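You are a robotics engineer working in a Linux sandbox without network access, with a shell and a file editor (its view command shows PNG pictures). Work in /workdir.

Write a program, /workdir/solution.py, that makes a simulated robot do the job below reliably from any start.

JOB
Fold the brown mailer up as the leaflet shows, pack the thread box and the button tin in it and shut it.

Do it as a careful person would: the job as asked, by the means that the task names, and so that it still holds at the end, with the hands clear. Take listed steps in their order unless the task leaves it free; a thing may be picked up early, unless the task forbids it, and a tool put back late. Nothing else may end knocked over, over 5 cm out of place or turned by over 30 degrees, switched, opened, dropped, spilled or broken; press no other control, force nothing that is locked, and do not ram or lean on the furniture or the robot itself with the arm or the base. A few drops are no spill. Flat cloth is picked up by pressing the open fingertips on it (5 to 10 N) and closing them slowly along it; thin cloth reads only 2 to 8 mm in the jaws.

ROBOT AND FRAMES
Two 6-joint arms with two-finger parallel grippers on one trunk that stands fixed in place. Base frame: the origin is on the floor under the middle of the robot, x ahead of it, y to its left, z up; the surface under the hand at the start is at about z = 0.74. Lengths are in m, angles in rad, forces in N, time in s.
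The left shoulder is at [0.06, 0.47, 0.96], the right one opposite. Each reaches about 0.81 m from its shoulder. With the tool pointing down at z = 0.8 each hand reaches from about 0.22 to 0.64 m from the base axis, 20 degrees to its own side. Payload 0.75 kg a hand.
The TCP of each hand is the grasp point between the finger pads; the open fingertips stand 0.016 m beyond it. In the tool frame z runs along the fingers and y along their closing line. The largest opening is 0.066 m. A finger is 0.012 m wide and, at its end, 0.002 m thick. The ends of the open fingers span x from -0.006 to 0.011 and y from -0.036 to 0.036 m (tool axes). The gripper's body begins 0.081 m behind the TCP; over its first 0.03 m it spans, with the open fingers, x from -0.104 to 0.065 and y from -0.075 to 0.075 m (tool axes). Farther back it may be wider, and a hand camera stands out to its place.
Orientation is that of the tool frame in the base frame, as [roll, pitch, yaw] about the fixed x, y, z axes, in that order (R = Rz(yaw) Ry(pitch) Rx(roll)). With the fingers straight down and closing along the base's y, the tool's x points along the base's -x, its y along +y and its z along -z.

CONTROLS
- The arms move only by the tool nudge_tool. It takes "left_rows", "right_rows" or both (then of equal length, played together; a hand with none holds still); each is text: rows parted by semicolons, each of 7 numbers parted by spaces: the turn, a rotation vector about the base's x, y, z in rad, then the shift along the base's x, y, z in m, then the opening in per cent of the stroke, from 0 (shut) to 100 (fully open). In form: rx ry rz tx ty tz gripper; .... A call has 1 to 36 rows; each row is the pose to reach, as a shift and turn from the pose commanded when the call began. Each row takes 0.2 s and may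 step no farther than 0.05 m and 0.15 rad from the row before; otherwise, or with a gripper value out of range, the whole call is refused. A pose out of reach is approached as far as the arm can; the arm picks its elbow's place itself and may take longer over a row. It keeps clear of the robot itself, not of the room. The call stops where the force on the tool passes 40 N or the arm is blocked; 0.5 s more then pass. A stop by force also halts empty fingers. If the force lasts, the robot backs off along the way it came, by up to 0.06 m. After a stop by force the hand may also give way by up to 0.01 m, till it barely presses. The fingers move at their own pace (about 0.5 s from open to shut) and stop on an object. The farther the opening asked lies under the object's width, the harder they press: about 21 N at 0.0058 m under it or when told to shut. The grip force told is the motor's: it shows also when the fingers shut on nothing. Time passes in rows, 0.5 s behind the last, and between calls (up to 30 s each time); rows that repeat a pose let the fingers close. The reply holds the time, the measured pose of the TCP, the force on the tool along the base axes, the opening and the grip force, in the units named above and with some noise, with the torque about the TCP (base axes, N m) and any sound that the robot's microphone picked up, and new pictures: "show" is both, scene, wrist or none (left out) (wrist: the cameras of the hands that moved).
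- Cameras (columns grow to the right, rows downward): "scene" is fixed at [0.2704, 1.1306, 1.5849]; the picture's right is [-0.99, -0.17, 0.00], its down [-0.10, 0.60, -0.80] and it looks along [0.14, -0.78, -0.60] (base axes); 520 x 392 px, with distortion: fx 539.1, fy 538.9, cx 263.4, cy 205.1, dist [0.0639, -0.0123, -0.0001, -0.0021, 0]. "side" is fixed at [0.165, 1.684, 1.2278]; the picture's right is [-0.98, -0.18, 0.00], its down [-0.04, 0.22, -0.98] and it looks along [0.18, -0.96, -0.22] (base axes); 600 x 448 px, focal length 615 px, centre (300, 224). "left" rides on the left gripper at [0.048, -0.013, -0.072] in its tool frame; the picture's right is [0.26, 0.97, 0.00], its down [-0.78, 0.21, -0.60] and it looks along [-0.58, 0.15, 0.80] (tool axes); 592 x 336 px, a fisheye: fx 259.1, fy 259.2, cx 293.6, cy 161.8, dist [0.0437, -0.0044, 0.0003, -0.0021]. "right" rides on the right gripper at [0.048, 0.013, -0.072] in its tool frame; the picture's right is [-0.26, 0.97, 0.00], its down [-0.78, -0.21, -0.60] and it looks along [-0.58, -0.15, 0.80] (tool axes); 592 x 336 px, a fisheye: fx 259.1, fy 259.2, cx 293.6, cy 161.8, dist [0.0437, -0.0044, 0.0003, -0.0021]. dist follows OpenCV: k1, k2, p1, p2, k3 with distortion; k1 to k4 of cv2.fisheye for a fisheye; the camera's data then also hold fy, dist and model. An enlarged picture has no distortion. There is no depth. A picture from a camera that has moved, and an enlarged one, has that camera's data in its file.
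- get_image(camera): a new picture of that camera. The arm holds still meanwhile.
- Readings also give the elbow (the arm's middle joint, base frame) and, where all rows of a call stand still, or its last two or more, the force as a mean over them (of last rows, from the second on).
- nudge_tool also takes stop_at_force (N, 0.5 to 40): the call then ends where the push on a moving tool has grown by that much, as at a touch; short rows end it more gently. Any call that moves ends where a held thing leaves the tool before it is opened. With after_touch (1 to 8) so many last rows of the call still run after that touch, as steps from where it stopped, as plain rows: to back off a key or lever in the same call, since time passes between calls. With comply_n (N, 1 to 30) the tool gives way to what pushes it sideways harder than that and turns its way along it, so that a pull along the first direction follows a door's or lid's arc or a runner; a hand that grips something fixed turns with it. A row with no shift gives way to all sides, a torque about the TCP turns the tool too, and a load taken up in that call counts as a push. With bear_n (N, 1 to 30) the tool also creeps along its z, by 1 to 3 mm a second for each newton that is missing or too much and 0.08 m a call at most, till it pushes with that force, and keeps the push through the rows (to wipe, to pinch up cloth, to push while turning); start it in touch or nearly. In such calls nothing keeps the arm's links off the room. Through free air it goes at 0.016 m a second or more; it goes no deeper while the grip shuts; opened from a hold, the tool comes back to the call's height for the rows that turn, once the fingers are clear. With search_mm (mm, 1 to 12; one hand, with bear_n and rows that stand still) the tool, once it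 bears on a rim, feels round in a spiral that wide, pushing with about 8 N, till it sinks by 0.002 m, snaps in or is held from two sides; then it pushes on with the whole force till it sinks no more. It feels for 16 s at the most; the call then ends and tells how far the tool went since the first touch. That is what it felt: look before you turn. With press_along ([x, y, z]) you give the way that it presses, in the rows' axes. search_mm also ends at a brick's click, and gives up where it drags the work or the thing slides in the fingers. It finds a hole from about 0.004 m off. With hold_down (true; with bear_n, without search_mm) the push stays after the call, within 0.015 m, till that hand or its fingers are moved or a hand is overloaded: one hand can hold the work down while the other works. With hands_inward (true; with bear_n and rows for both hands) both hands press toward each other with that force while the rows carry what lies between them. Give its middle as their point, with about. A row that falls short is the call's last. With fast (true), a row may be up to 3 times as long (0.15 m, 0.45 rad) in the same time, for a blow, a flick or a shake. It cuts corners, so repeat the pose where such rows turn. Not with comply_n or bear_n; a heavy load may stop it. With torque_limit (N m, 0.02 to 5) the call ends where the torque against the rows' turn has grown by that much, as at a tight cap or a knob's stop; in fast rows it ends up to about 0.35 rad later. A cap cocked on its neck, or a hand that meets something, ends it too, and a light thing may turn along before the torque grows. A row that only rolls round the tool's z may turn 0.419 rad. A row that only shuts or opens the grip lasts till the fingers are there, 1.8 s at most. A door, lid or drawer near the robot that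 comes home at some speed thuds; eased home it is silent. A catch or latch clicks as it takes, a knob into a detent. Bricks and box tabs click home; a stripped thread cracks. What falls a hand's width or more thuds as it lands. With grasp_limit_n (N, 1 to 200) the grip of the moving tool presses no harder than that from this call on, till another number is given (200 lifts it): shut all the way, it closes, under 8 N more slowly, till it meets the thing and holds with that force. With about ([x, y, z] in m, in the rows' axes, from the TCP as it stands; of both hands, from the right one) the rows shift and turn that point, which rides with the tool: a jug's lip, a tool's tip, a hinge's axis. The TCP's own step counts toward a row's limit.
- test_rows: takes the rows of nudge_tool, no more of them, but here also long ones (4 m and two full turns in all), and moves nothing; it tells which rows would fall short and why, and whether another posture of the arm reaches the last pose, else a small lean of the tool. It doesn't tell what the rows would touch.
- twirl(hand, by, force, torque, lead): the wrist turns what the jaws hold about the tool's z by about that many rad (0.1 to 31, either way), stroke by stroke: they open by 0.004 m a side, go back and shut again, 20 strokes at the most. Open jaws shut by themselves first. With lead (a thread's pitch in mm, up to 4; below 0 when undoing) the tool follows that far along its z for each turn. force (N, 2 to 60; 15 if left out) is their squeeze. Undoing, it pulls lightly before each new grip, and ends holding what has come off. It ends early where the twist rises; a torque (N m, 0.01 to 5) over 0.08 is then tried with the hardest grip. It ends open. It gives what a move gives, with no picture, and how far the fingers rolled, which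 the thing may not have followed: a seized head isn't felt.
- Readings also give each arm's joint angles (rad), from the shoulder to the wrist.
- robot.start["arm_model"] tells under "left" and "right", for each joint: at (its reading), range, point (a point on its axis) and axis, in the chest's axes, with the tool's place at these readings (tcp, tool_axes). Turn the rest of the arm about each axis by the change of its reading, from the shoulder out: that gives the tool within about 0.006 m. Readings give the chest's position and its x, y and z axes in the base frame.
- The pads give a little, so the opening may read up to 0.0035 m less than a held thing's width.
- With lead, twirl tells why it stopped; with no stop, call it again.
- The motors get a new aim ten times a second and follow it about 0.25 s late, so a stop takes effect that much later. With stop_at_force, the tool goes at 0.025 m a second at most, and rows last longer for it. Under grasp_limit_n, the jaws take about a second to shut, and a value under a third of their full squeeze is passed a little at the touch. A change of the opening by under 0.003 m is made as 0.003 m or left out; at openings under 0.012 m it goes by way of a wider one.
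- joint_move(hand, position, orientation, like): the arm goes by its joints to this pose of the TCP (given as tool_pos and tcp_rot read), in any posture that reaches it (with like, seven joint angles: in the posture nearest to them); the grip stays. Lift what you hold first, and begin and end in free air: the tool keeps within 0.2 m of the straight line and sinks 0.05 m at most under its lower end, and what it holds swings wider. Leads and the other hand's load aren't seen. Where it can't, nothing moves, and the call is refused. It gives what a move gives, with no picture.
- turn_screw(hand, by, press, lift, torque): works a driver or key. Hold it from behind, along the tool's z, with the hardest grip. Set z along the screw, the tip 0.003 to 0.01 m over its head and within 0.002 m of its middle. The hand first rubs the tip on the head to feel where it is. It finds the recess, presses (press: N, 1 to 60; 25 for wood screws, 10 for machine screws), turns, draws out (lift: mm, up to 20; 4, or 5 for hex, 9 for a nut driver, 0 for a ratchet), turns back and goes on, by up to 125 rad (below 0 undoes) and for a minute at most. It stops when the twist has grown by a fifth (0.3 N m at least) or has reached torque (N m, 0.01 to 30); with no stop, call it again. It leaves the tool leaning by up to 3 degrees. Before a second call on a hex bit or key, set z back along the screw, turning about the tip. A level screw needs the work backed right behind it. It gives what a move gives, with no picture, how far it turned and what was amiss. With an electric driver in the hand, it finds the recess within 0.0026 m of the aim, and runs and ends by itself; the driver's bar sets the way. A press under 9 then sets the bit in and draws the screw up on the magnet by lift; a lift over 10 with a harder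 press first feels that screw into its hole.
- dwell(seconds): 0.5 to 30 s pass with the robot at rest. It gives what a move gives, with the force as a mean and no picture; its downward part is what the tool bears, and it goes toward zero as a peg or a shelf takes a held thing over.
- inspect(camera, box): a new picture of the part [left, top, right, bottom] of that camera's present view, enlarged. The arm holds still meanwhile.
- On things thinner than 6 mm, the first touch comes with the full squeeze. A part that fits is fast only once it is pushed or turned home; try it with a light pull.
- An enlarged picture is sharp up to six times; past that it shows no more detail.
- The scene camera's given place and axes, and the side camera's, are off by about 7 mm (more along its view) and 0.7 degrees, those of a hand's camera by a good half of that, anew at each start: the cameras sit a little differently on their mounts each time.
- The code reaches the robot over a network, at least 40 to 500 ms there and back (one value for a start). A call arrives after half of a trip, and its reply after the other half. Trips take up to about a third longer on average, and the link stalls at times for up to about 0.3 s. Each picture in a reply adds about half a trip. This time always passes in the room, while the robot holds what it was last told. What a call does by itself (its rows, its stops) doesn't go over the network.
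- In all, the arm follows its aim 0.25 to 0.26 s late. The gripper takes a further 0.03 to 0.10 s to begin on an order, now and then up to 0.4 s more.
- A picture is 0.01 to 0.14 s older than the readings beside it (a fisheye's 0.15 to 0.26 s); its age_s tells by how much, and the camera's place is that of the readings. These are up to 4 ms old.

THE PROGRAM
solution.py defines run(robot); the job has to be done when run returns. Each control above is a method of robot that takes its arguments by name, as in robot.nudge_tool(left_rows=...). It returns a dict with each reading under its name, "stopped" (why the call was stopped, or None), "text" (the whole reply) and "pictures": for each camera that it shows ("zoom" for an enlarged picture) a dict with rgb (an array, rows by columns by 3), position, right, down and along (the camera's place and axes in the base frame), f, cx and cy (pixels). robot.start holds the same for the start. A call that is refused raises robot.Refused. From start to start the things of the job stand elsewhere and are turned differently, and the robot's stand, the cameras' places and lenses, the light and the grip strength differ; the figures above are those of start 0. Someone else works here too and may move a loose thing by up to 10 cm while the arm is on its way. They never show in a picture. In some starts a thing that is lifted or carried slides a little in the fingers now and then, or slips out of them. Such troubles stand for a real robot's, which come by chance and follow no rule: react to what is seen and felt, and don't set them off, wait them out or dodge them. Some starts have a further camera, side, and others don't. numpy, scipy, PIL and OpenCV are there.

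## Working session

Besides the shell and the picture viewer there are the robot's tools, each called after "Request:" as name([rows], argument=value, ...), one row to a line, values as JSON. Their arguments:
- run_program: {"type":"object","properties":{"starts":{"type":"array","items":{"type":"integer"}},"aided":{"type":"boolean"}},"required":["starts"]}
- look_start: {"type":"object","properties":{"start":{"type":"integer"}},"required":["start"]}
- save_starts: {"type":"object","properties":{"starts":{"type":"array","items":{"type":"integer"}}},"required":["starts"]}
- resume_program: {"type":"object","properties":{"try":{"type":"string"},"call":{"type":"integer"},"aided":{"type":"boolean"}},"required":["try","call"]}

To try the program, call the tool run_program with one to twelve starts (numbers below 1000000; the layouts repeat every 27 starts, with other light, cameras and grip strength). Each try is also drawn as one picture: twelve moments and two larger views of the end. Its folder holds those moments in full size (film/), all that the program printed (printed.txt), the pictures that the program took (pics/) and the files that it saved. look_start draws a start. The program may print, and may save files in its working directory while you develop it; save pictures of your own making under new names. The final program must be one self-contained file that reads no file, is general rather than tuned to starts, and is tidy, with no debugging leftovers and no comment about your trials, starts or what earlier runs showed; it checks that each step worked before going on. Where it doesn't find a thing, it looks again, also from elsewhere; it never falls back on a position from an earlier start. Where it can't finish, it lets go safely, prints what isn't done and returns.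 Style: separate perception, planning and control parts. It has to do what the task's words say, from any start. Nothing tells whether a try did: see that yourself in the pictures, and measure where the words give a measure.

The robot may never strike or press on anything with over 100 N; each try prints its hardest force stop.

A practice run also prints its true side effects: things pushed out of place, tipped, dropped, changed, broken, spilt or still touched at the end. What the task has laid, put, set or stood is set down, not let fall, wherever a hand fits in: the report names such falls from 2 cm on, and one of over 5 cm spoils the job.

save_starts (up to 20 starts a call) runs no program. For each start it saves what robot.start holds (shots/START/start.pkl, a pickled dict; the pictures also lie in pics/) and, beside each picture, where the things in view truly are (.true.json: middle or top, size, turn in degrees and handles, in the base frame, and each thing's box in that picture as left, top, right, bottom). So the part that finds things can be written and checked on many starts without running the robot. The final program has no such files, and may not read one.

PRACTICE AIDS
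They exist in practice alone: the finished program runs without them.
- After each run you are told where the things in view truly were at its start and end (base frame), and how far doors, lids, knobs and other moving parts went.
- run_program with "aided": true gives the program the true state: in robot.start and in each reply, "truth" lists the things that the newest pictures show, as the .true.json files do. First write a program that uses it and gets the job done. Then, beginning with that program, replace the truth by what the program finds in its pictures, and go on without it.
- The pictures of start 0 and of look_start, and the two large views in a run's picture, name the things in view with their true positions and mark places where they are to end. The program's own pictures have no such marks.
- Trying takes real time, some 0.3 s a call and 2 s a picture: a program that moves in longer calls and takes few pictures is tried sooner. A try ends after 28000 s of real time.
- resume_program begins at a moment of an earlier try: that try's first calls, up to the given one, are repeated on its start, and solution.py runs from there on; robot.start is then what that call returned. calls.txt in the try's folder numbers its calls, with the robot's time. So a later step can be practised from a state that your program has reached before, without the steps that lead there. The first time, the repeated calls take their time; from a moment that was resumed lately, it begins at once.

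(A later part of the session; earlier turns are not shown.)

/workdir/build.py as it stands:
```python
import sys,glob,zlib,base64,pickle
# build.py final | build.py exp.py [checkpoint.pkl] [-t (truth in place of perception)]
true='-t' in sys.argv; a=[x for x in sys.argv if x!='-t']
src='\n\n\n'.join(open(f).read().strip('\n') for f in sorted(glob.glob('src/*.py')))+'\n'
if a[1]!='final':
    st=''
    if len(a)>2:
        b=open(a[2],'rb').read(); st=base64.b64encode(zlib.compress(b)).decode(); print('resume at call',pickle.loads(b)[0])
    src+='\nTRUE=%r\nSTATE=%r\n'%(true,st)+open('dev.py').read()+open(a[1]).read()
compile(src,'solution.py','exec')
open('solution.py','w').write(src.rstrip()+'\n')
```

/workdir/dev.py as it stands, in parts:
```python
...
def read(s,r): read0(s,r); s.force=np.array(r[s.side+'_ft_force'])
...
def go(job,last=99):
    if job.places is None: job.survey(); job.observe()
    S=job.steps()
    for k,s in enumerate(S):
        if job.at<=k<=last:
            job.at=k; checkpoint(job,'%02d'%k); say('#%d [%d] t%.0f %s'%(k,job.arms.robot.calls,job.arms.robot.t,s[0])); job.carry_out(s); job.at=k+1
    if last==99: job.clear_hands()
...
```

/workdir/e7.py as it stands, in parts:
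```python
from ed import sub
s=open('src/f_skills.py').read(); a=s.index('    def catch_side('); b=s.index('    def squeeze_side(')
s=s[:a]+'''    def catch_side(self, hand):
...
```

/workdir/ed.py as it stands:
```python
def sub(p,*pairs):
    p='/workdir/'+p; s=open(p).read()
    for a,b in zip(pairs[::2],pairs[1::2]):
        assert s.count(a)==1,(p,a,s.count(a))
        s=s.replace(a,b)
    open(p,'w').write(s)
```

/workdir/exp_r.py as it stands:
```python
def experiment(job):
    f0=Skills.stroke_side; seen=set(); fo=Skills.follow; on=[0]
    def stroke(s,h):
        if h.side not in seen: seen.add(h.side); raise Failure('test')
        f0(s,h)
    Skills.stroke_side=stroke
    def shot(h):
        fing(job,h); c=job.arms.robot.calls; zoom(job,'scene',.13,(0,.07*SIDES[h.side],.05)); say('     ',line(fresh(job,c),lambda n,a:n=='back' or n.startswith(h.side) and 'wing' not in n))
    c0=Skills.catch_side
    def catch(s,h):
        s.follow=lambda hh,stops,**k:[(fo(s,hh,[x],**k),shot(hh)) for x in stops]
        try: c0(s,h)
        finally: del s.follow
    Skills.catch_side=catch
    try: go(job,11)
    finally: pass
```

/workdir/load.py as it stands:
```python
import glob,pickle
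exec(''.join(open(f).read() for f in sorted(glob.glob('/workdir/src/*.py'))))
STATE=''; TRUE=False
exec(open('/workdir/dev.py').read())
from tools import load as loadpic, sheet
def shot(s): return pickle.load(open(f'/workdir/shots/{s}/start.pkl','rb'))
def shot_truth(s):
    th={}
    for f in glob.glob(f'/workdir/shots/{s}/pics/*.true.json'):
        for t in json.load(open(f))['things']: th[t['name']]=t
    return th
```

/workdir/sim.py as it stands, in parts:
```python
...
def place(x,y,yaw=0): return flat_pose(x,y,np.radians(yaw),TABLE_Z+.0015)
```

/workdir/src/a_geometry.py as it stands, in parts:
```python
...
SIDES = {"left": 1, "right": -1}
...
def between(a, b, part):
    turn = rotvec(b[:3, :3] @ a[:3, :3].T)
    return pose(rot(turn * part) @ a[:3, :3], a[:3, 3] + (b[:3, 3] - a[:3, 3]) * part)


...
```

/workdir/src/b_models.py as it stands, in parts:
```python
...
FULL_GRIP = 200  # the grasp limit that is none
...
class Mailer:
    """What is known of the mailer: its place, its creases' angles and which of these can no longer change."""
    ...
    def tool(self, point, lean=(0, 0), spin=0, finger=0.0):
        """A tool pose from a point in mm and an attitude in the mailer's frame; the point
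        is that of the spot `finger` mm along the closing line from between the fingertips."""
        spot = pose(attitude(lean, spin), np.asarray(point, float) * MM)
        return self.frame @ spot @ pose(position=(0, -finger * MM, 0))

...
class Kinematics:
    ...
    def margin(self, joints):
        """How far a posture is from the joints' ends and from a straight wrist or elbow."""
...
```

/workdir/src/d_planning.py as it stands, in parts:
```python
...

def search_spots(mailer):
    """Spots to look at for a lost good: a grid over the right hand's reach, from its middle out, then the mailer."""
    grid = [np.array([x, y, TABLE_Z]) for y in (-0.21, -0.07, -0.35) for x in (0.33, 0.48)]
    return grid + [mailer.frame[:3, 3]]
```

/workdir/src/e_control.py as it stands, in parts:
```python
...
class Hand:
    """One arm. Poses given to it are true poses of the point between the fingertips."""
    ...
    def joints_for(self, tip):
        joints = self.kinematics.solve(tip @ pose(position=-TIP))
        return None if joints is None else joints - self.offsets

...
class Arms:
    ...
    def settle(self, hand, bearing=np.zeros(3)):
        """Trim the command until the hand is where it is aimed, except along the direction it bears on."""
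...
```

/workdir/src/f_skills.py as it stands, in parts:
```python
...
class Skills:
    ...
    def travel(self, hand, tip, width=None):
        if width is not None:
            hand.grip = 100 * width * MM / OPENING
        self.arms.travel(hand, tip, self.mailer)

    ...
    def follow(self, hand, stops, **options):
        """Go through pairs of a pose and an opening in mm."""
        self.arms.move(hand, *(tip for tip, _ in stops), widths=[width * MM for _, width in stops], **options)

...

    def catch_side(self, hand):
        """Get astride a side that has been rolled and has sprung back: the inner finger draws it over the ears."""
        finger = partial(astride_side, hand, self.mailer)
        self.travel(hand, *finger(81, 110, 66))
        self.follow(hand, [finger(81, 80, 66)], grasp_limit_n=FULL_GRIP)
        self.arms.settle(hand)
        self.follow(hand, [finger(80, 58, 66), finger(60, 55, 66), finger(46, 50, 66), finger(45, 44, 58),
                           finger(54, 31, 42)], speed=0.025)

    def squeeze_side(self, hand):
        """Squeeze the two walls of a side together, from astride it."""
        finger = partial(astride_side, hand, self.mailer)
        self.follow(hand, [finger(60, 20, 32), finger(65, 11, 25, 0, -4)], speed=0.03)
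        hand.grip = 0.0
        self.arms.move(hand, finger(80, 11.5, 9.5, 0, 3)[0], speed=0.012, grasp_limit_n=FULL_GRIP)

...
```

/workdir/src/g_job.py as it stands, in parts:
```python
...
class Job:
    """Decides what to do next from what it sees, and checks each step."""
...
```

Request:
resume_program(try="076_start119", call=234, aided=true)

```text
start 119: the program ran to its end; ended at 1304 s after 409 calls; force stops 2, the hardest at 48 N; side effects: none; picture: runs/084_start119/film.png
truly, at the start (base frame, m): brown mailer middle [0.342, 0.087, 0.741], turned -76.0 degrees; thread box middle [0.528, -0.209, 0.753], turned -62.0 degrees; brown mailer inside top [0.346, 0.088, 0.743], turned -76.0 degrees; button tin middle [0.455, -0.254, 0.752], turned -48.0 degrees; brown mailer left outer wall middle [0.313, 0.201, 0.741], turned to -0.0 degrees (shut 90.0, open 0.0); brown mailer front wall middle [0.264, 0.067, 0.741], turned to 0.0 degrees (shut 90.0, open 0.0); brown mailer back wall middle [0.421, 0.107, 0.741], turned to -0.0 degrees (shut 90.0, open 0.0); brown mailer left front ear middle [0.238, 0.171, 0.741], turned to -0.0 degrees (shut 90.0, open 0.0); brown mailer left back ear middle [0.393, 0.211, 0.741], turned to 0.0 degrees (shut 90.0, open 0.0); brown mailer left wall top middle [0.305, 0.233, 0.741], turned to -0.0 degrees (shut 90.0, open 0.0); brown mailer left inner wall middle [0.297, 0.264, 0.741], turned to -0.0 degrees (shut 90.0, open 0.0); brown mailer right outer wall middle [0.371, -0.027, 0.741], turned to -0.0 degrees (shut 90.0, open 0.0); brown mailer lid middle [0.498, 0.127, 0.741], turned to -0.0 degrees (shut 90.0, open 0.0); brown mailer left lid wing middle [0.473, 0.222, 0.741], turned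 to 0.0 degrees (shut 90.0, open 0.0); brown mailer right front ear middle [0.291, -0.037, 0.741], turned to -0.0 degrees (shut 90.0, open 0.0); brown mailer right back ear middle [0.446, 0.002, 0.741], turned to 0.0 degrees (shut 90.0, open 0.0)
truly, at the end (base frame, m): brown mailer middle [0.355, 0.092, 0.741], turned -90.0 degrees; thread box middle [0.528, -0.209, 0.753], turned -62.0 degrees; brown mailer inside top [0.359, 0.092, 0.743], turned -90.0 degrees; button tin middle [0.455, -0.254, 0.752], turned -48.0 degrees; brown mailer left lid wing middle [0.407, 0.19, 0.851], turned to 6.3 degrees (shut 90.0, open 0.0); brown mailer right lid wing middle [0.41, -0.007, 0.851], turned to 0.9 degrees (shut 90.0, open 0.0); brown mailer tuck flap middle [0.413, 0.092, 0.926], turned to -0.0 degrees (shut 90.0, open 0.0); brown mailer right wall top middle [0.356, 0.006, 0.801], turned to 88.4 degrees (shut 90.0, open 0.0); brown mailer lid middle [0.41, 0.092, 0.85], turned to -1.0 degrees (shut 90.0, open 0.0); brown mailer left inner wall middle [0.354, 0.226, 0.775], turned to 13.3 degrees (shut 90.0, open 0.0); brown mailer left back ear middle [0.384, 0.176, 0.77], turned to 91.4 degrees (shut 90.0, open 0.0); brown mailer right outer wall middle [0.356, 0.003, 0.771], turned to 89.5 degrees (shut 90.0, open 0.0); brown mailer right inner wall middle [0.356, 0.01, 0.772], turned to 90.8 degrees (shut 90.0, open 0.0); brown mailer right back ear middle [0.385, 0.007, 0.77], turned to 89.4 degrees (shut 90.0, open 0.0); brown mailer left front ear middle [0.325, 0.176, 0.77], turned to 91.4 degrees (shut 90.0, open 0.0); brown mailer right front ear middle [0.326, 0.006, 0.77], turned to 89.4 degrees (shut 90.0, open 0.0)
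truly, parts that move: brown mailer left outer wall turns from 90 (shut) to 0 (open) degrees: -0 at the start, -19.5 to 90.5 on the way, 0.6 at the end; brown mailer front wall turns from 90 (shut) to 0 (open) degrees: 0 at the start, 0 to 91.3 on the way, 89.3 at the end; brown mailer back wall turns from 90 (shut) to 0 (open) degrees: -0 at the start, -0 to 92 on the way, 88.6 at the end; brown mailer left front ear turns from 90 (shut) to 0 (open) degrees: -0 at the start, -0 to 156.5 on the way, 91.4 at the end; brown mailer left back ear turns from 90 (shut) to 0 (open) degrees: 0 at the start, 0 to 95.6 on the way, 91.4 at the end; brown mailer left wall top turns from 90 (shut) to 0 (open) degrees: -0 at the start, -11.6 to 165 on the way, 99.4 at the end; brown mailer left inner wall turns from 90 (shut) to 0 (open) degrees: -0 at the start, -38.6 to 120.8 on the way, 13.3 at the end; brown mailer right outer wall turns from 90 (shut) to 0 (open) degrees: -0 at the start, -0 to 90.6 on the way, 89.5 at the end
step 11 FAILURE Failure it did not hold experiment:2269 go:2247 carry_out:2096
```

```bash
cd /workdir && cut -c1-130 runs/084_start119/say.txt
```

```text
#9 [234] t508 roll the right side in
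 O[238] q0.67 (357 96 y1) d(1 0 1)  RFE=73/83
 O[240] q0.67 (357 97 y0) d(1 1 0)  RFE=73/83
 O[242] q0.60 (357 97 y0) d(1 1 0)  RFE=73/83
 O[249] q0.76 (357 98 y0) d(1 1 0)  back=92/89 LW=5/10 RFE=72/83
  > loosen_side [254]
 RECOVER[255] test roll_side:1984 stroke:2258
 O[265] q0.95 (358 100 y1) d(1 1 0)  front=87/? back=89/? LW=10/10 RO=50/50 RT=45/50 RI=66/58 RFE=72/83
 O[274] q0.97 (354 93 y-0) d(-0 -1 -0)  RI=66/58 RFE=72/84
  > catch_side [274]
  r  (-12 -148 79) (-12 -81 79) miss (-0 -1 -1) w66.0 F(1 1 4)
      (353 94 742 y0 t0) back=87 RO=50 RT=50 RI=58 RFE=83 RBE=88
  r  (-12 -145 60) (-12 -79 60) miss (-0 1 2) w66.0 F(-0 -0 8)
      (353 94 741 y0 t0) back=87 RO=49 RT=56 RI=65 RFE=88 RBE=88
  r  (-11 -126 59) (-11 -60 59) miss (1 0 4) w65.6 F(-7 -14 4)
      (353 94 741 y0 t0) back=87 RO=64 RT=53 RI=65 RFE=128 RBE=90
  r  (-9 -112 56) (-9 -46 56) miss (3 0 6) w65.5 F(-7 -15 5)
      (353 95 741 y0 t0) back=87 RO=71 RT=51 RI=65 RFE=138 RBE=90
  r  (-9 -101 55) (-9 -42 56) miss (3 2 11) w58.7 F(-7 -14 12)
      (353 95 741 y0 t0) back=87 RO=76 RT=46 RI=66 RFE=88 RBE=90
  r  (-9 -86 57) (-9 -43 59) miss (3 10 27) w43.0 F(1 5 31)
      (353 95 741 y0 t0) back=87 RO=90 RT=47 RI=58 RFE=90 RBE=90
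  [288] row 4 (right hand): the force on the tool passed its limit 
  > loosen_side [290]
 RECOVER[291] stopped in row 4 (right hand): the force on the tool passed its limit at 44 N (the reading roll_side:1984 squeeze_si
 O[301] q0.93 (359 102 y1) d(1 1 0)  front=87/? back=87/? RO=52/52 RT=44/50 RI=65/58 RFE=72/84
 O[310] q0.97 (353 94 y0) d(-1 -1 0)  RI=65/58 RFE=71/84
  > catch_side [310]
  r  (-12 -149 78) (-11 -82 78) miss (0 -1 -2) w66.0 F(0 1 3)
      (354 95 742 y0 t0) back=86 RO=51 RT=50 RI=58 RFE=84 RBE=86
  r  (-11 -145 60) (-11 -79 61) miss (1 1 2) w66.0 F(0 2 6)
      (354 95 741 y0 t0) back=85 RO=50 RT=55 RI=65 RFE=84 RBE=90
  r  (-11 -127 58) (-10 -60 58) miss (1 -0 3) w65.6 F(-7 -13 4)
      (354 95 741 y0 t0) back=87 RO=64 RT=53 RI=65 RFE=86 RBE=133
  r  (-9 -113 54) (-8 -47 54) miss (3 -1 4) w65.8 F(-8 -14 4)
      (354 95 741 y0 t0) back=92 RO=69 RT=51 RI=66 RFE=87 RBE=134
  r  (-9 -106 54) (-8 -46 54) miss (4 -2 10) w59.3 F(-6 -10 14)
      (354 95 741 y0 t0) back=89 RO=73 RT=39 RI=76 RFE=87 RBE=90
  [324] (left tool)
  r  (-12 -96 28) (-12 -53 28) miss (-0 0 -3) w42.0 F(4 7 2)
      (354 95 742 y0 t0) back=89 RO=86 RT=55 RI=89 RFE=89 RBE=89
  [336] heard click
 O[352] q0.98 (355 97 y-1) d(1 1 0)  RO=90/90 RT=84/80 RI=96/100 RFE=90/89
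#10 [352] t736 raise the left side
 O[361] q0.96 (355 93 y0) d(-0 1 -1)  
  > lay_wing_back [361]
 O[379] q0.89 (360 91 y-1) d(1 2 0)  LO=49/? LW=0/7
#11 [379] t787 roll the left side in
  [383] (left tool)
  [384] (left tool)
  > loosen_side [387]
 RECOVER[388] test roll_side:1984 stroke:2258
 O[399] q0.88 (360 89 y-0) d(2 1 -0)  front=88/? back=90/? LO=50/51 LI=66/60 LBE=95/88 LW=1/7
 O[409] q0.88 (357 90 y-0) d(1 -3 -0)  LI=65/60 LW=1/7
  > catch_side [409]
  l  (-13 83 78) (-13 147 78) miss (-1 1 -2) w63.4 F(2 -0 4)
      (356 93 744 y0 t2) back=89 LO=51 LT=51 LI=60 LFE=88 LBE=88
  l  (-8 81 61) (-9 147 60) miss (3 1 2) w65.6 F(1 1 12)
      (356 92 741 y0 t0) back=89 LO=50 LT=54 LI=67 LFE=92 LBE=92
  l  (-7 63 58) (-8 129 58) miss (5 3 3) w65.1 F(-8 11 9)
      (356 92 741 y0 t0) back=89 LO=66 LT=48 LI=70 LFE=146 LBE=93
  l  (-5 50 56) (-6 116 56) miss (6 4 6) w64.9 F(-8 12 11)
      (356 91 741 y0 t0) LO=73 LT=47 LI=68 LFE=151 LBE=92
  l  (-6 45 53) (-6 103 53) miss (6 -0 9) w57.8 F(-9 12 17)
      (356 91 741 y0 t0) back=89 LO=80 LT=32 LI=81 LFE=155 LBE=92
  l  (-4 44 50) (-5 94 48) miss (8 -6 18) w49.0 F(-4 5 33)
      (356 91 741 y0 t0) back=89 LO=89 LT=-12 LI=121 LFE=156 LBE=92
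  [425] row 3 (left hand): the force on the tool passed its limit a
  > loosen_side [427]
 RECOVER[428] stopped in row 3 (left hand): the force on the tool passed its limit at 48 N (the readings roll_side:1984 squeeze_si
 O[438] q0.89 (362 89 y-1) d(2 -0 0)  front=89/? back=90/? LO=48/51 LT=29/14 LI=55/67 LBE=95/89 LW=1/7
 O[446] q0.89 (357 91 y-0) d(-0 -2 -0)  LI=53/67 LW=1/7
  > catch_side [446]
  l  (-13 82 78) (-13 147 78) miss (-1 1 -2) w63.8 F(2 -2 3)
      (357 93 743 y0 t2) back=89 LO=51 LT=14 LI=67 LFE=89 LBE=89
  l  (-13 81 55) (-13 146 55) miss (-1 1 -3) w63.8 F(1 0 4)
      (357 93 743 y0 t2) back=89 LO=51 LT=14 LI=67 LFE=89 LBE=89
  l  (-9 65 54) (-10 130 55) miss (3 5 -1) w64.3 F(-7 11 4)
      (357 93 741 y0 t0) back=89 LO=53 LT=14 LI=67 LFE=89 LBE=89
  l  (-6 58 51) (-8 124 52) miss (5 12 1) w65.5 F(-10 17 14)
      (357 92 741 y0 t0) back=89 LO=52 LT=70 LI=48 LFE=89 LBE=89
  l  (-2 56 48) (-4 117 49) miss (9 13 4) w60.4 F(-11 19 21)
      (359 88 741 y-1 t0) back=89 LO=51 LT=112 LI=-0 LFE=89 LBE=89
  l  (3 77 30) (2 122 32) miss (14 24 0) w44.9 F(3 14 18)
      (361 82 741 y-2 t0) back=89 LO=27 LT=153 LI=-34 LFE=86 LBE=89
  > hold_ear [469]
  > loosen_side [474]
  > loosen_side [482]
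  > loosen_side [490]
 O[493] q0.88 (339 78 y6) d(2 1 -0)  LO=8/? LW=1/7 RT=84/89
 RECOVER[493] stopped in row 3 (left hand): the force on the tool passed its limit at 48 N (the readings roll_side:1984 squeeze_si
 O[500] q0.70 (333 78 y10) d(1 0 -0)  front=89/? back=89/? LO=9/? LI=67/14 RI=96/91
 O[504] q0.71 (333 78 y10) d(1 0 -0)  front=89/90 back=89/89 LO=4/0 LT=52/100 LI=64/14 RI=96/91
 O[508] q0.75 (334 79 y10) d(2 1 -0)  front=89/90 back=89/89 LO=3/0 LT=56/100 LI=60/14 RI=96/91
 O[515] q0.83 (354 91 y-0) d(-1 -2 -0) t3 LO=-1/? LFE=86/91 RI=96/91
  > lay_wing_back [515]
 O[534] q0.87 (358 90 y-0) d(1 -2 -0)  LO=3/? LFE=85/91 LW=0/7 RI=96/91
 RECOVER[534] it did not hold
 O[541] q0.88 (358 91 y0) d(1 0 0)  front=88/? back=89/? LO=7/? LI=60/14 LFE=85/91 LW=1/7 RI=96/91
 O[550] q0.84 (357 91 y-0) d(-0 -3 -0) t3 LO=1/? LFE=84/91 LW=1/7 RI=96/91
 O[565] q0.92 (355 93 y-0) d(0 0 -0)  LO=8/? LFE=83/91 LW=1/7 RI=96/91
 RECOVER[565] it did not hold
 O[572] q0.88 (357 93 y-0) d(2 0 -0)  front=89/? back=89/? LO=8/? LI=60/13 LFE=83/91 LW=1/7 RI=96/91
 O[582] q0.91 (357 91 y-0) d(0 -1 -0)  LO=4/? LFE=82/91 RI=96/91
 O[597] q0.88 (356 91 y-0) d(-1 -2 -0) t3 LO=4/? LFE=81/91 RI=96/91
 RECOVER[597] it did not hold
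 O[604] q0.89 (359 93 y-0) d(2 1 -0)  front=89/? back=89/? LO=8/? LI=60/13 LFE=81/91 LW=6/7 RI=96/91
 O[613] q0.93 (355 90 y-1) d(-1 -1 -1)  LO=4/? LFE=80/91 RI=96/91
  > lay_wing_back [613]
 O[632] q0.89 (355 91 y0) d(-1 -1 0) t3 LO=4/? LFE=79/91 LW=0/6 RI=96/91
 RECOVER[632] it did not hold
 O[639] q0.89 (357 92 y0) d(2 0 0)  front=88/? back=89/? LO=10/? LI=61/13 LFE=79/91 LW=1/6 RI=96/91
 RECOVER[639] it did not hold carry_out:2096
 O[643] q0.91 (357 92 y0) d(2 -0 0)  front=89/? back=89/? LO=7/? LI=61/13 LFE=78/91 LW=1/6 RI=96/91
FAILURE Failure it did not hold experiment:2269 go:2247 carry_out:2096
```

```bash
cd /workdir && cat > t_c.py <<'EOF'
from sim import *
import itertools
st=shot(11)
def way(hand,M,lu,sp):
    s=SIDES[hand.side]; out=[]
    for v,z,w,L in ((136,70,66,38),(134,34,66,38),(118,33,66,38),(105,39,66,36),(95,42,60,28),(94,42,49,12),(95,42,47,0)):
        k=L/38
        out.append((M.tool((-12,s*v,z),(-8+k*lu,L*s),(sp*k-180)*s,-s*w/2),w))
    return out
for side in ('left','right'):
    h=Hand(side,st); res=[]
    for lu,sp in itertools.product((-12,0,8,16),(-30,-15,0,15,30)):
        ms=[]; cs={}
        for x,y,a in ((.355,.095,0),(.34,.11,4),(.375,.08,-4),(.31,.095,0)):
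            M=Mailer(place(x,y,a)); W=way(h,M,lu,sp)
            Q=[h.joints_for(between(p[0],q[0],t)) for p,q in zip(W,W[1:]) for t in (0,.5,1)]
            m=min(h.kinematics.margin(q) for q in Q)
            if m>0 and np.abs(np.diff(Q,axis=0)).max()>1.5: m=-9
            ms.append(m)
        res.append((round(min(ms),2),lu,sp,np.round(ms,2).tolist()))
    print(side); [print(' ',r) for r in sorted(res,reverse=True)[:6]]
EOF
python3 t_c.py; sed -n '/^def work_places/,/^$/p' src/d_planning.py; sed -n '/def margin/,/^$/p' src/b_models.py
```

```text
left
  (np.float64(-0.06), 16, 0, [-0.05, -0.03, -0.06, -0.02])
  (np.float64(-0.07), 0, 15, [-0.07, -0.07, -0.04, -0.05])
  (np.float64(-0.08), 16, 15, [-0.06, -0.08, -0.07, -0.06])
  (np.float64(-0.08), 16, -30, [-0.08, -0.05, -0.03, -0.06])
  (np.float64(-0.08), 8, 30, [-0.07, -0.07, -0.08, -0.08])
  (np.float64(-0.09), 16, 30, [-0.02, -0.09, 0.06, -0.08])
right
  (np.float64(0.3), 16, 30, [0.32, 0.3, 0.34, 0.4])
  (np.float64(0.3), 8, 30, [0.32, 0.3, 0.34, 0.35])
  (np.float64(0.18), 16, 15, [0.24, 0.25, 0.23, 0.18])
  (np.float64(0.17), 0, 30, [0.25, 0.29, 0.21, 0.17])
  (np.float64(0.09), 8, 15, [0.16, 0.18, 0.16, 0.09])
  (np.float64(-0.06), 16, -30, [-0.04, -0.02, -0.06, -0.05])
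def work_places(table_edge, z):
    """Where the mailer is to lie for prising up its front wall, for the work on its flat sides and for
    the rest: clear of the platform, the table's edge and the tray, and within both hands' reach."""
    first, second, third = np.maximum([0.378, 0.372, 0.355], table_edge + np.array([0.14, 0.07, 0.07]))
    return [flat_pose(x, y, 0, z) for x, y in ((first, 0.215), (second, 0.215), (third, 0.095 - (third - 0.355) / 2))]

    def margin(self, joints):
        """How far a posture is from the joints' ends and from a straight wrist or elbow."""
        if joints is None:
            return -1.0
        ends = min((joints - self.limits[:, 0]).min(), (self.limits[:, 1] - joints).min())
        return min(ends, joints[4] - 0.08, joints[2] - self.crook - 0.15)
```

```bash
cd /workdir && cat > t_c.py <<'EOF'
from sim import *
import itertools
st=shot(11)
def way(hand,M,lu,sp):
    s=SIDES[hand.side]; out=[]
    for v,z,w,L in ((137,70,66,28),(135,38,66,28),(121,37,66,28),(107,42,64,26),(96,45,58,20),(94,44,49,10),(95,42,47,0)):
        k=L/28
        out.append((M.tool((-12,s*v,z),(-8+k*lu,L*s),(sp*k-180)*s,-s*w/2),w))
    return out
for side in ('left','right'):
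    h=Hand(side,st); res=[]
    for lu,sp in itertools.product((0,8,16),(0,10,20,30)):
        ms=[]; cs={}
        for x,y,a in ((.355,.095,0),(.345,.105,3),(.365,.085,-3),(.39,.08,0)):
            M=Mailer(place(x,y,a)); W=way(h,M,lu,sp)
            Q=[h.joints_for(between(p[0],q[0],t)) for p,q in zip(W,W[1:]) for t in (0,.5,1)]
            m=min(h.kinematics.margin(q) for q in Q)
            if m>0 and np.abs(np.diff(Q,axis=0)).max()>1.5: m=-9
            ms.append(m)
        res.append((float(round(min(ms),2)),lu,sp,np.round(ms,2).tolist(),np.round(Q[3][3:],2).tolist(),np.round(Q[-1][3:],2).tolist()))
    print(side); [print(' ',r) for r in sorted(res,reverse=True)[:7]]
EOF
python3 t_c.py
```

```text
left
  (0.29, 16, 30, [0.31, 0.29, 0.32, 0.38], [0.72, 0.81, -2.67], [-0.15, 0.78, -2.2])
  (0.21, 8, 30, [0.23, 0.21, 0.25, 0.32], [0.77, 0.63, -2.74], [-0.15, 0.78, -2.2])
  (0.13, 16, 20, [0.14, 0.13, 0.15, 0.21], [0.72, 0.8, -2.84], [-0.15, 0.78, -2.2])
  (0.04, 8, 20, [0.06, 0.04, 0.07, 0.14], [0.78, 0.62, -2.91], [-0.15, 0.78, -2.2])
  (0.04, 0, 30, [0.08, 0.04, 0.11, 0.2], [0.89, 0.44, -2.85], [-0.15, 0.78, -2.2])
  (-0.05, 16, 10, [-0.03, -0.05, -0.02, 0.04], [0.73, 0.8, -3.02], [-0.15, 0.78, -2.2])
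  (-0.07, 16, 0, [-0.06, -0.06, -0.07, -0.07], [0.74, 0.79, 3.09], [-0.15, 0.78, -2.2])
right
  (0.31, 16, 30, [0.32, 0.31, 0.34, 0.31], [0.61, 0.85, -2.24], [-0.13, 1.17, -2.06])
  (0.31, 16, 20, [0.32, 0.31, 0.34, 0.31], [0.61, 0.84, -2.41], [-0.13, 1.17, -2.06])
  (0.31, 16, 10, [0.32, 0.31, 0.34, 0.31], [0.62, 0.83, -2.58], [-0.13, 1.17, -2.06])
  (0.31, 8, 30, [0.32, 0.31, 0.34, 0.31], [0.56, 0.66, -2.22], [-0.13, 1.17, -2.06])
  (0.31, 8, 20, [0.32, 0.31, 0.34, 0.31], [0.56, 0.66, -2.39], [-0.13, 1.17, -2.06])
  (0.31, 8, 10, [0.32, 0.31, 0.34, 0.31], [0.56, 0.64, -2.56], [-0.13, 1.17, -2.06])
  (0.31, 8, 0, [0.32, 0.31, 0.34, 0.31], [0.57, 0.63, -2.73], [-0.13, 1.17, -2.06])
```

```bash
cd /workdir && cat > e8.py <<'EOF'
from ed import sub
s=open('src/f_skills.py').read(); a=s.index('    def catch_side('); b=s.index('    def squeeze_side(')
s=s[:a]+'''    def catch_side(self, hand):
        """Get astride a side that has sprung back: the outer finger sets it upright, then the inner one folds it."""
        finger = partial(outside_side, hand, self.mailer)
        self.travel(hand, *finger(139, 75, 66, 1))
        self.follow(hand, [finger(137, 37, 66, 1)], speed=0.05, grasp_limit_n=FULL_GRIP)
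        self.arms.settle(hand)
        self.follow(hand, [finger(119, 34, 66, 1), finger(106, 39, 66, 1), finger(96, 43, 62, 0.7),
                           finger(94, 43, 50, 0.3), finger(95, 42, 47, 0), finger(96, 31, 42, 0)], speed=0.03)

'''+s[b:]
open('src/f_skills.py','w').write(s)
sub('src/d_planning.py','def search_spots(mailer):','''def outside_side(hand, mailer, v, z, width, tilt):
    """The same with the outer finger at that place; as `tilt` goes from 0 to 1, the inner one rises over the side."""
    side = SIDES[hand.side]
    lean, spin = (11 * tilt - 8, 32 * tilt * side), (30 * tilt - 180) * side
    return mailer.tool((-12 - 16 * tilt, side * v, z), lean, spin, -side * width / 2), width


def search_spots(mailer):''')
sub('exp_r.py','    try: go(job,11)','''    r0=Job.recover; n=[0]
    def rec(j,c):
        n[0]+=1
        if n[0]>3: raise RuntimeError('enough')
        r0(j,c)
    Job.recover=rec
    try: go(job,11)''')
EOF
python3 e8.py; python3 lint.py; python3 build.py exp_r.py runs/076_start119/ck_09.pkl
```

```text
unused [('run', 2114), ('hold_flat', 1352), ('hold_floor', 1355), ('hold_front', 1358), ('hold_side', 1363), ('hold_ear', 1368)]
triple blank []
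resume at call 234
```

Request:
resume_program(try="076_start119", call=234, aided=true)

```text
start 119: the program ran to its end; ended at 834 s after 165 calls; force stops 0; side effects: parcel front is still touched; picture: runs/085_start119/film.png
truly, at the start (base frame, m): brown mailer middle [0.342, 0.087, 0.741], turned -76.0 degrees; thread box middle [0.528, -0.209, 0.753], turned -62.0 degrees; brown mailer inside top [0.346, 0.088, 0.743], turned -76.0 degrees; button tin middle [0.455, -0.254, 0.752], turned -48.0 degrees; brown mailer left outer wall middle [0.313, 0.201, 0.741], turned to -0.0 degrees (shut 90.0, open 0.0); brown mailer front wall middle [0.264, 0.067, 0.741], turned to 0.0 degrees (shut 90.0, open 0.0); brown mailer back wall middle [0.421, 0.107, 0.741], turned to -0.0 degrees (shut 90.0, open 0.0); brown mailer left front ear middle [0.238, 0.171, 0.741], turned to -0.0 degrees (shut 90.0, open 0.0); brown mailer left back ear middle [0.393, 0.211, 0.741], turned to 0.0 degrees (shut 90.0, open 0.0); brown mailer left wall top middle [0.305, 0.233, 0.741], turned to -0.0 degrees (shut 90.0, open 0.0); brown mailer left inner wall middle [0.297, 0.264, 0.741], turned to -0.0 degrees (shut 90.0, open 0.0); brown mailer right outer wall middle [0.371, -0.027, 0.741], turned to -0.0 degrees (shut 90.0, open 0.0); brown mailer lid middle [0.498, 0.127, 0.741], turned to -0.0 degrees (shut 90.0, open 0.0); brown mailer left lid wing middle [0.473, 0.222, 0.741], turned to 0.0 degrees (shut 90.0, open 0.0); brown mailer right front ear middle [0.291, -0.037, 0.741], turned to -0.0 degrees (shut 90.0, open 0.0); brown mailer right back ear middle [0.446, 0.002, 0.741], turned to 0.0 degrees (shut 90.0, open 0.0)
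truly, at the end (base frame, m): brown mailer middle [0.356, 0.09, 0.742], turned -90.0 degrees; thread box middle [0.528, -0.209, 0.753], turned -62.0 degrees; brown mailer inside top [0.36, 0.09, 0.743], turned -90.0 degrees; button tin middle [0.455, -0.254, 0.752], turned -48.0 degrees; brown mailer front wall middle [0.304, 0.09, 0.771], turned to 89.0 degrees (shut 90.0, open 0.0); brown mailer right front ear middle [0.327, 0.005, 0.77], turned to 89.4 degrees (shut 90.0, open 0.0); brown mailer right wall top middle [0.356, 0.005, 0.801], turned to 80.1 degrees (shut 90.0, open 0.0); brown mailer right inner wall middle [0.356, 0.009, 0.773], turned to 99.1 degrees (shut 90.0, open 0.0); brown mailer right outer wall middle [0.356, 0.002, 0.771], turned to 89.6 degrees (shut 90.0, open 0.0); brown mailer right back ear middle [0.386, 0.005, 0.77], turned to 89.4 degrees (shut 90.0, open 0.0); brown mailer back wall middle [0.407, 0.09, 0.772], turned to 89.4 degrees (shut 90.0, open 0.0); brown mailer left lid wing middle [0.405, 0.189, 0.851], turned to 6.9 degrees (shut 90.0, open 0.0); brown mailer lid middle [0.409, 0.09, 0.851], turned to -0.9 degrees (shut 90.0, open 0.0); brown mailer left front ear middle [0.326, 0.175, 0.77], turned to 89.4 degrees (shut 90.0, open 0.0); brown mailer left inner wall middle [0.355, 0.171, 0.773], turned to 95.6 degrees (shut 90.0, open 0.0); brown mailer left wall top middle [0.355, 0.175, 0.801], turned to 83.6 degrees (shut 90.0, open 0.0)
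truly, parts that move: brown mailer left outer wall turns from 90 (shut) to 0 (open) degrees: -0 at the start, -0 to 90.5 on the way, 89.5 at the end; brown mailer front wall turns from 90 (shut) to 0 (open) degrees: 0 at the start, 0 to 89.6 on the way, 89 at the end; brown mailer back wall turns from 90 (shut) to 0 (open) degrees: -0 at the start, -0 to 89.4 on the way, 89.4 at the end; brown mailer left front ear turns from 90 (shut) to 0 (open) degrees: -0 at the start, -0 to 93.9 on the way, 89.4 at the end; brown mailer left back ear turns from 90 (shut) to 0 (open) degrees: 0 at the start, 0 to 92.4 on the way, 89.4 at the end; brown mailer left wall top turns from 90 (shut) to 0 (open) degrees: -0 at the start, -0 to 98.7 on the way, 83.6 at the end; brown mailer left inner wall turns from 90 (shut) to 0 (open) degrees: -0 at the start, -0 to 112.8 on the way, 95.6 at the end; brown mailer right outer wall turns from 90 (shut) to 0 (open) degrees: -0 at the start, -0 to 90.4 on the way, 89.6 at the end
step 12 DONE
```

```bash
cd /workdir && tail -n +6 runs/085_start119/say.txt | cut -c1-130
```

```text
  > loosen_side [254]
 RECOVER[255] None
 O[265] q0.97 (358 99 y1) d(1 1 -0)  front=87/? back=89/? LW=10/10 RO=50/50 RT=45/53 RI=66/58 RFE=72/83
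 O[273] q0.94 (353 95 y0) d(-1 1 0)  RI=66/58 RFE=72/84
  > catch_side [273]
  r  (-29 -140 34) (5 -90 62) miss (-1 -2 -3) w66.0 F(0 0 4)
      (353 94 742 y0 t0) back=86 RO=49 RT=55 RI=61 RFE=83 RBE=88
  r  (-27 -121 34) (7 -71 62) miss (1 -1 -0) w66.0 F(-6 -8 3)
      (353 95 742 y0 t0) back=86 RO=55 RT=57 RI=61 RFE=84 RBE=88
  r  (-27 -108 38) (7 -59 66) miss (1 -2 -1) w66.0 F(-6 -10 3)
      (353 95 742 y0 t0) back=86 RO=68 RT=53 RI=58 RFE=86 RBE=88
  r  (-25 -97 42) (-2 -42 65) miss (-1 -0 -1) w63.1 F(-7 -11 2)
      (353 95 742 y0 t0) back=86 RO=81 RT=53 RI=58 RFE=88 RBE=88
  r  (-17 -96 42) (-9 -45 51) miss (-0 -1 -1) w51.7 F(-8 -13 2)
      (353 95 742 y0 t0) back=86 RO=82 RT=54 RI=58 RFE=88 RBE=89
  r  (-12 -94 44) (-12 -48 44) miss (0 0 2) w46.1 F(-3 -6 2)
      (353 95 742 y0 t0) back=86 RO=85 RT=59 RI=64 RFE=89 RBE=89
  r  (-12 -96 31) (-12 -53 31) miss (0 1 0) w42.0 F(2 2 5)
      (353 95 742 y0 t0) back=86 RO=86 RT=62 RI=77 RFE=89 RBE=89
  [295] heard click
 O[305] q0.95 (353 98 y-1) d(0 -0 0)  RO=90/90 RT=84/80 RI=96/99 RFE=90/89
#10 [305] t655 raise the left side
 O[312] q0.96 (355 98 y-0) d(1 0 -0)  
 O[321] q0.94 (356 92 y0) d(2 1 -1)  
  > lay_wing_back [321]
 O[342] q0.87 (359 90 y-0) d(0 0 -0)  LO=49/? LW=0/7
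#11 [342] t719 roll the left side in
  > loosen_side [347]
 RECOVER[348] None
 O[358] q0.89 (362 89 y-1) d(2 0 0)  front=89/? back=90/? LO=50/52 LT=48/54 LI=66/58 LBE=94/88 LW=0/7
 O[367] q0.86 (355 90 y0) d(0 -3 0)  LI=65/58 LW=1/7
  > catch_side [367]
  l  (5 89 63) (-29 139 34) miss (-1 2 -3) w66.0 F(2 -0 4)
      (354 92 743 y0 t1) back=89 LO=50 LT=58 LI=62 LFE=88 LBE=88
  l  (8 70 62) (-26 119 33) miss (2 -0 -1) w66.0 F(-6 4 4)
      (354 92 742 y0 t0) back=89 LO=60 LT=57 LI=61 LFE=91 LBE=89
  l  (8 58 66) (-26 108 37) miss (2 1 -2) w66.0 F(-6 5 2)
      (354 92 742 y0 t0) back=89 LO=73 LT=54 LI=58 LFE=91 LBE=89
  l  (-0 42 65) (-23 96 42) miss (0 -1 -1) w62.2 F(-1 2 -7)
      (354 92 742 y0 t0) back=89 LO=89 LT=54 LI=58 LFE=91 LBE=89
  l  (-11 46 51) (-18 95 42) miss (-1 1 -1) w49.1 F(-7 7 2)
      (354 92 742 y0 t0) back=89 LO=89 LT=54 LI=58 LFE=91 LBE=90
  l  (-13 47 42) (-13 94 42) miss (-1 -1 -0) w46.1 F(-3 3 3)
      (354 92 742 y0 t0) back=89 LO=89 LT=59 LI=62 LFE=91 LBE=90
  l  (-12 54 29) (-12 97 30) miss (-0 1 -1) w42.2 F(1 -2 5)
      (355 92 742 y0 t0) back=89 LO=86 LT=67 LI=71 LFE=90 LBE=90
  [389] heard click
 O[399] q0.91 (357 92 y0) d(1 2 0)  LO=90/? LT=84/84 LI=96/96 LBE=90/? LW=1/7
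```

```bash
cd /workdir && cat exp.py && wc -l src/*.py && python3 build.py exp.py && python3 lint.py; ls runs | tail -5
```

```text
def experiment(job): go(job)
    92 src/a_geometry.py
   279 src/b_models.py
   412 src/c_perception.py
   248 src/d_planning.py
   279 src/e_control.py
   467 src/f_skills.py
   349 src/g_job.py
  2126 total
unused [('run', 2114), ('hold_flat', 1352), ('hold_floor', 1355), ('hold_front', 1358), ('hold_side', 1363), ('hold_ear', 1368)]
triple blank []
081_start116
082_start116
083_start119
084_start119
085_start119
```

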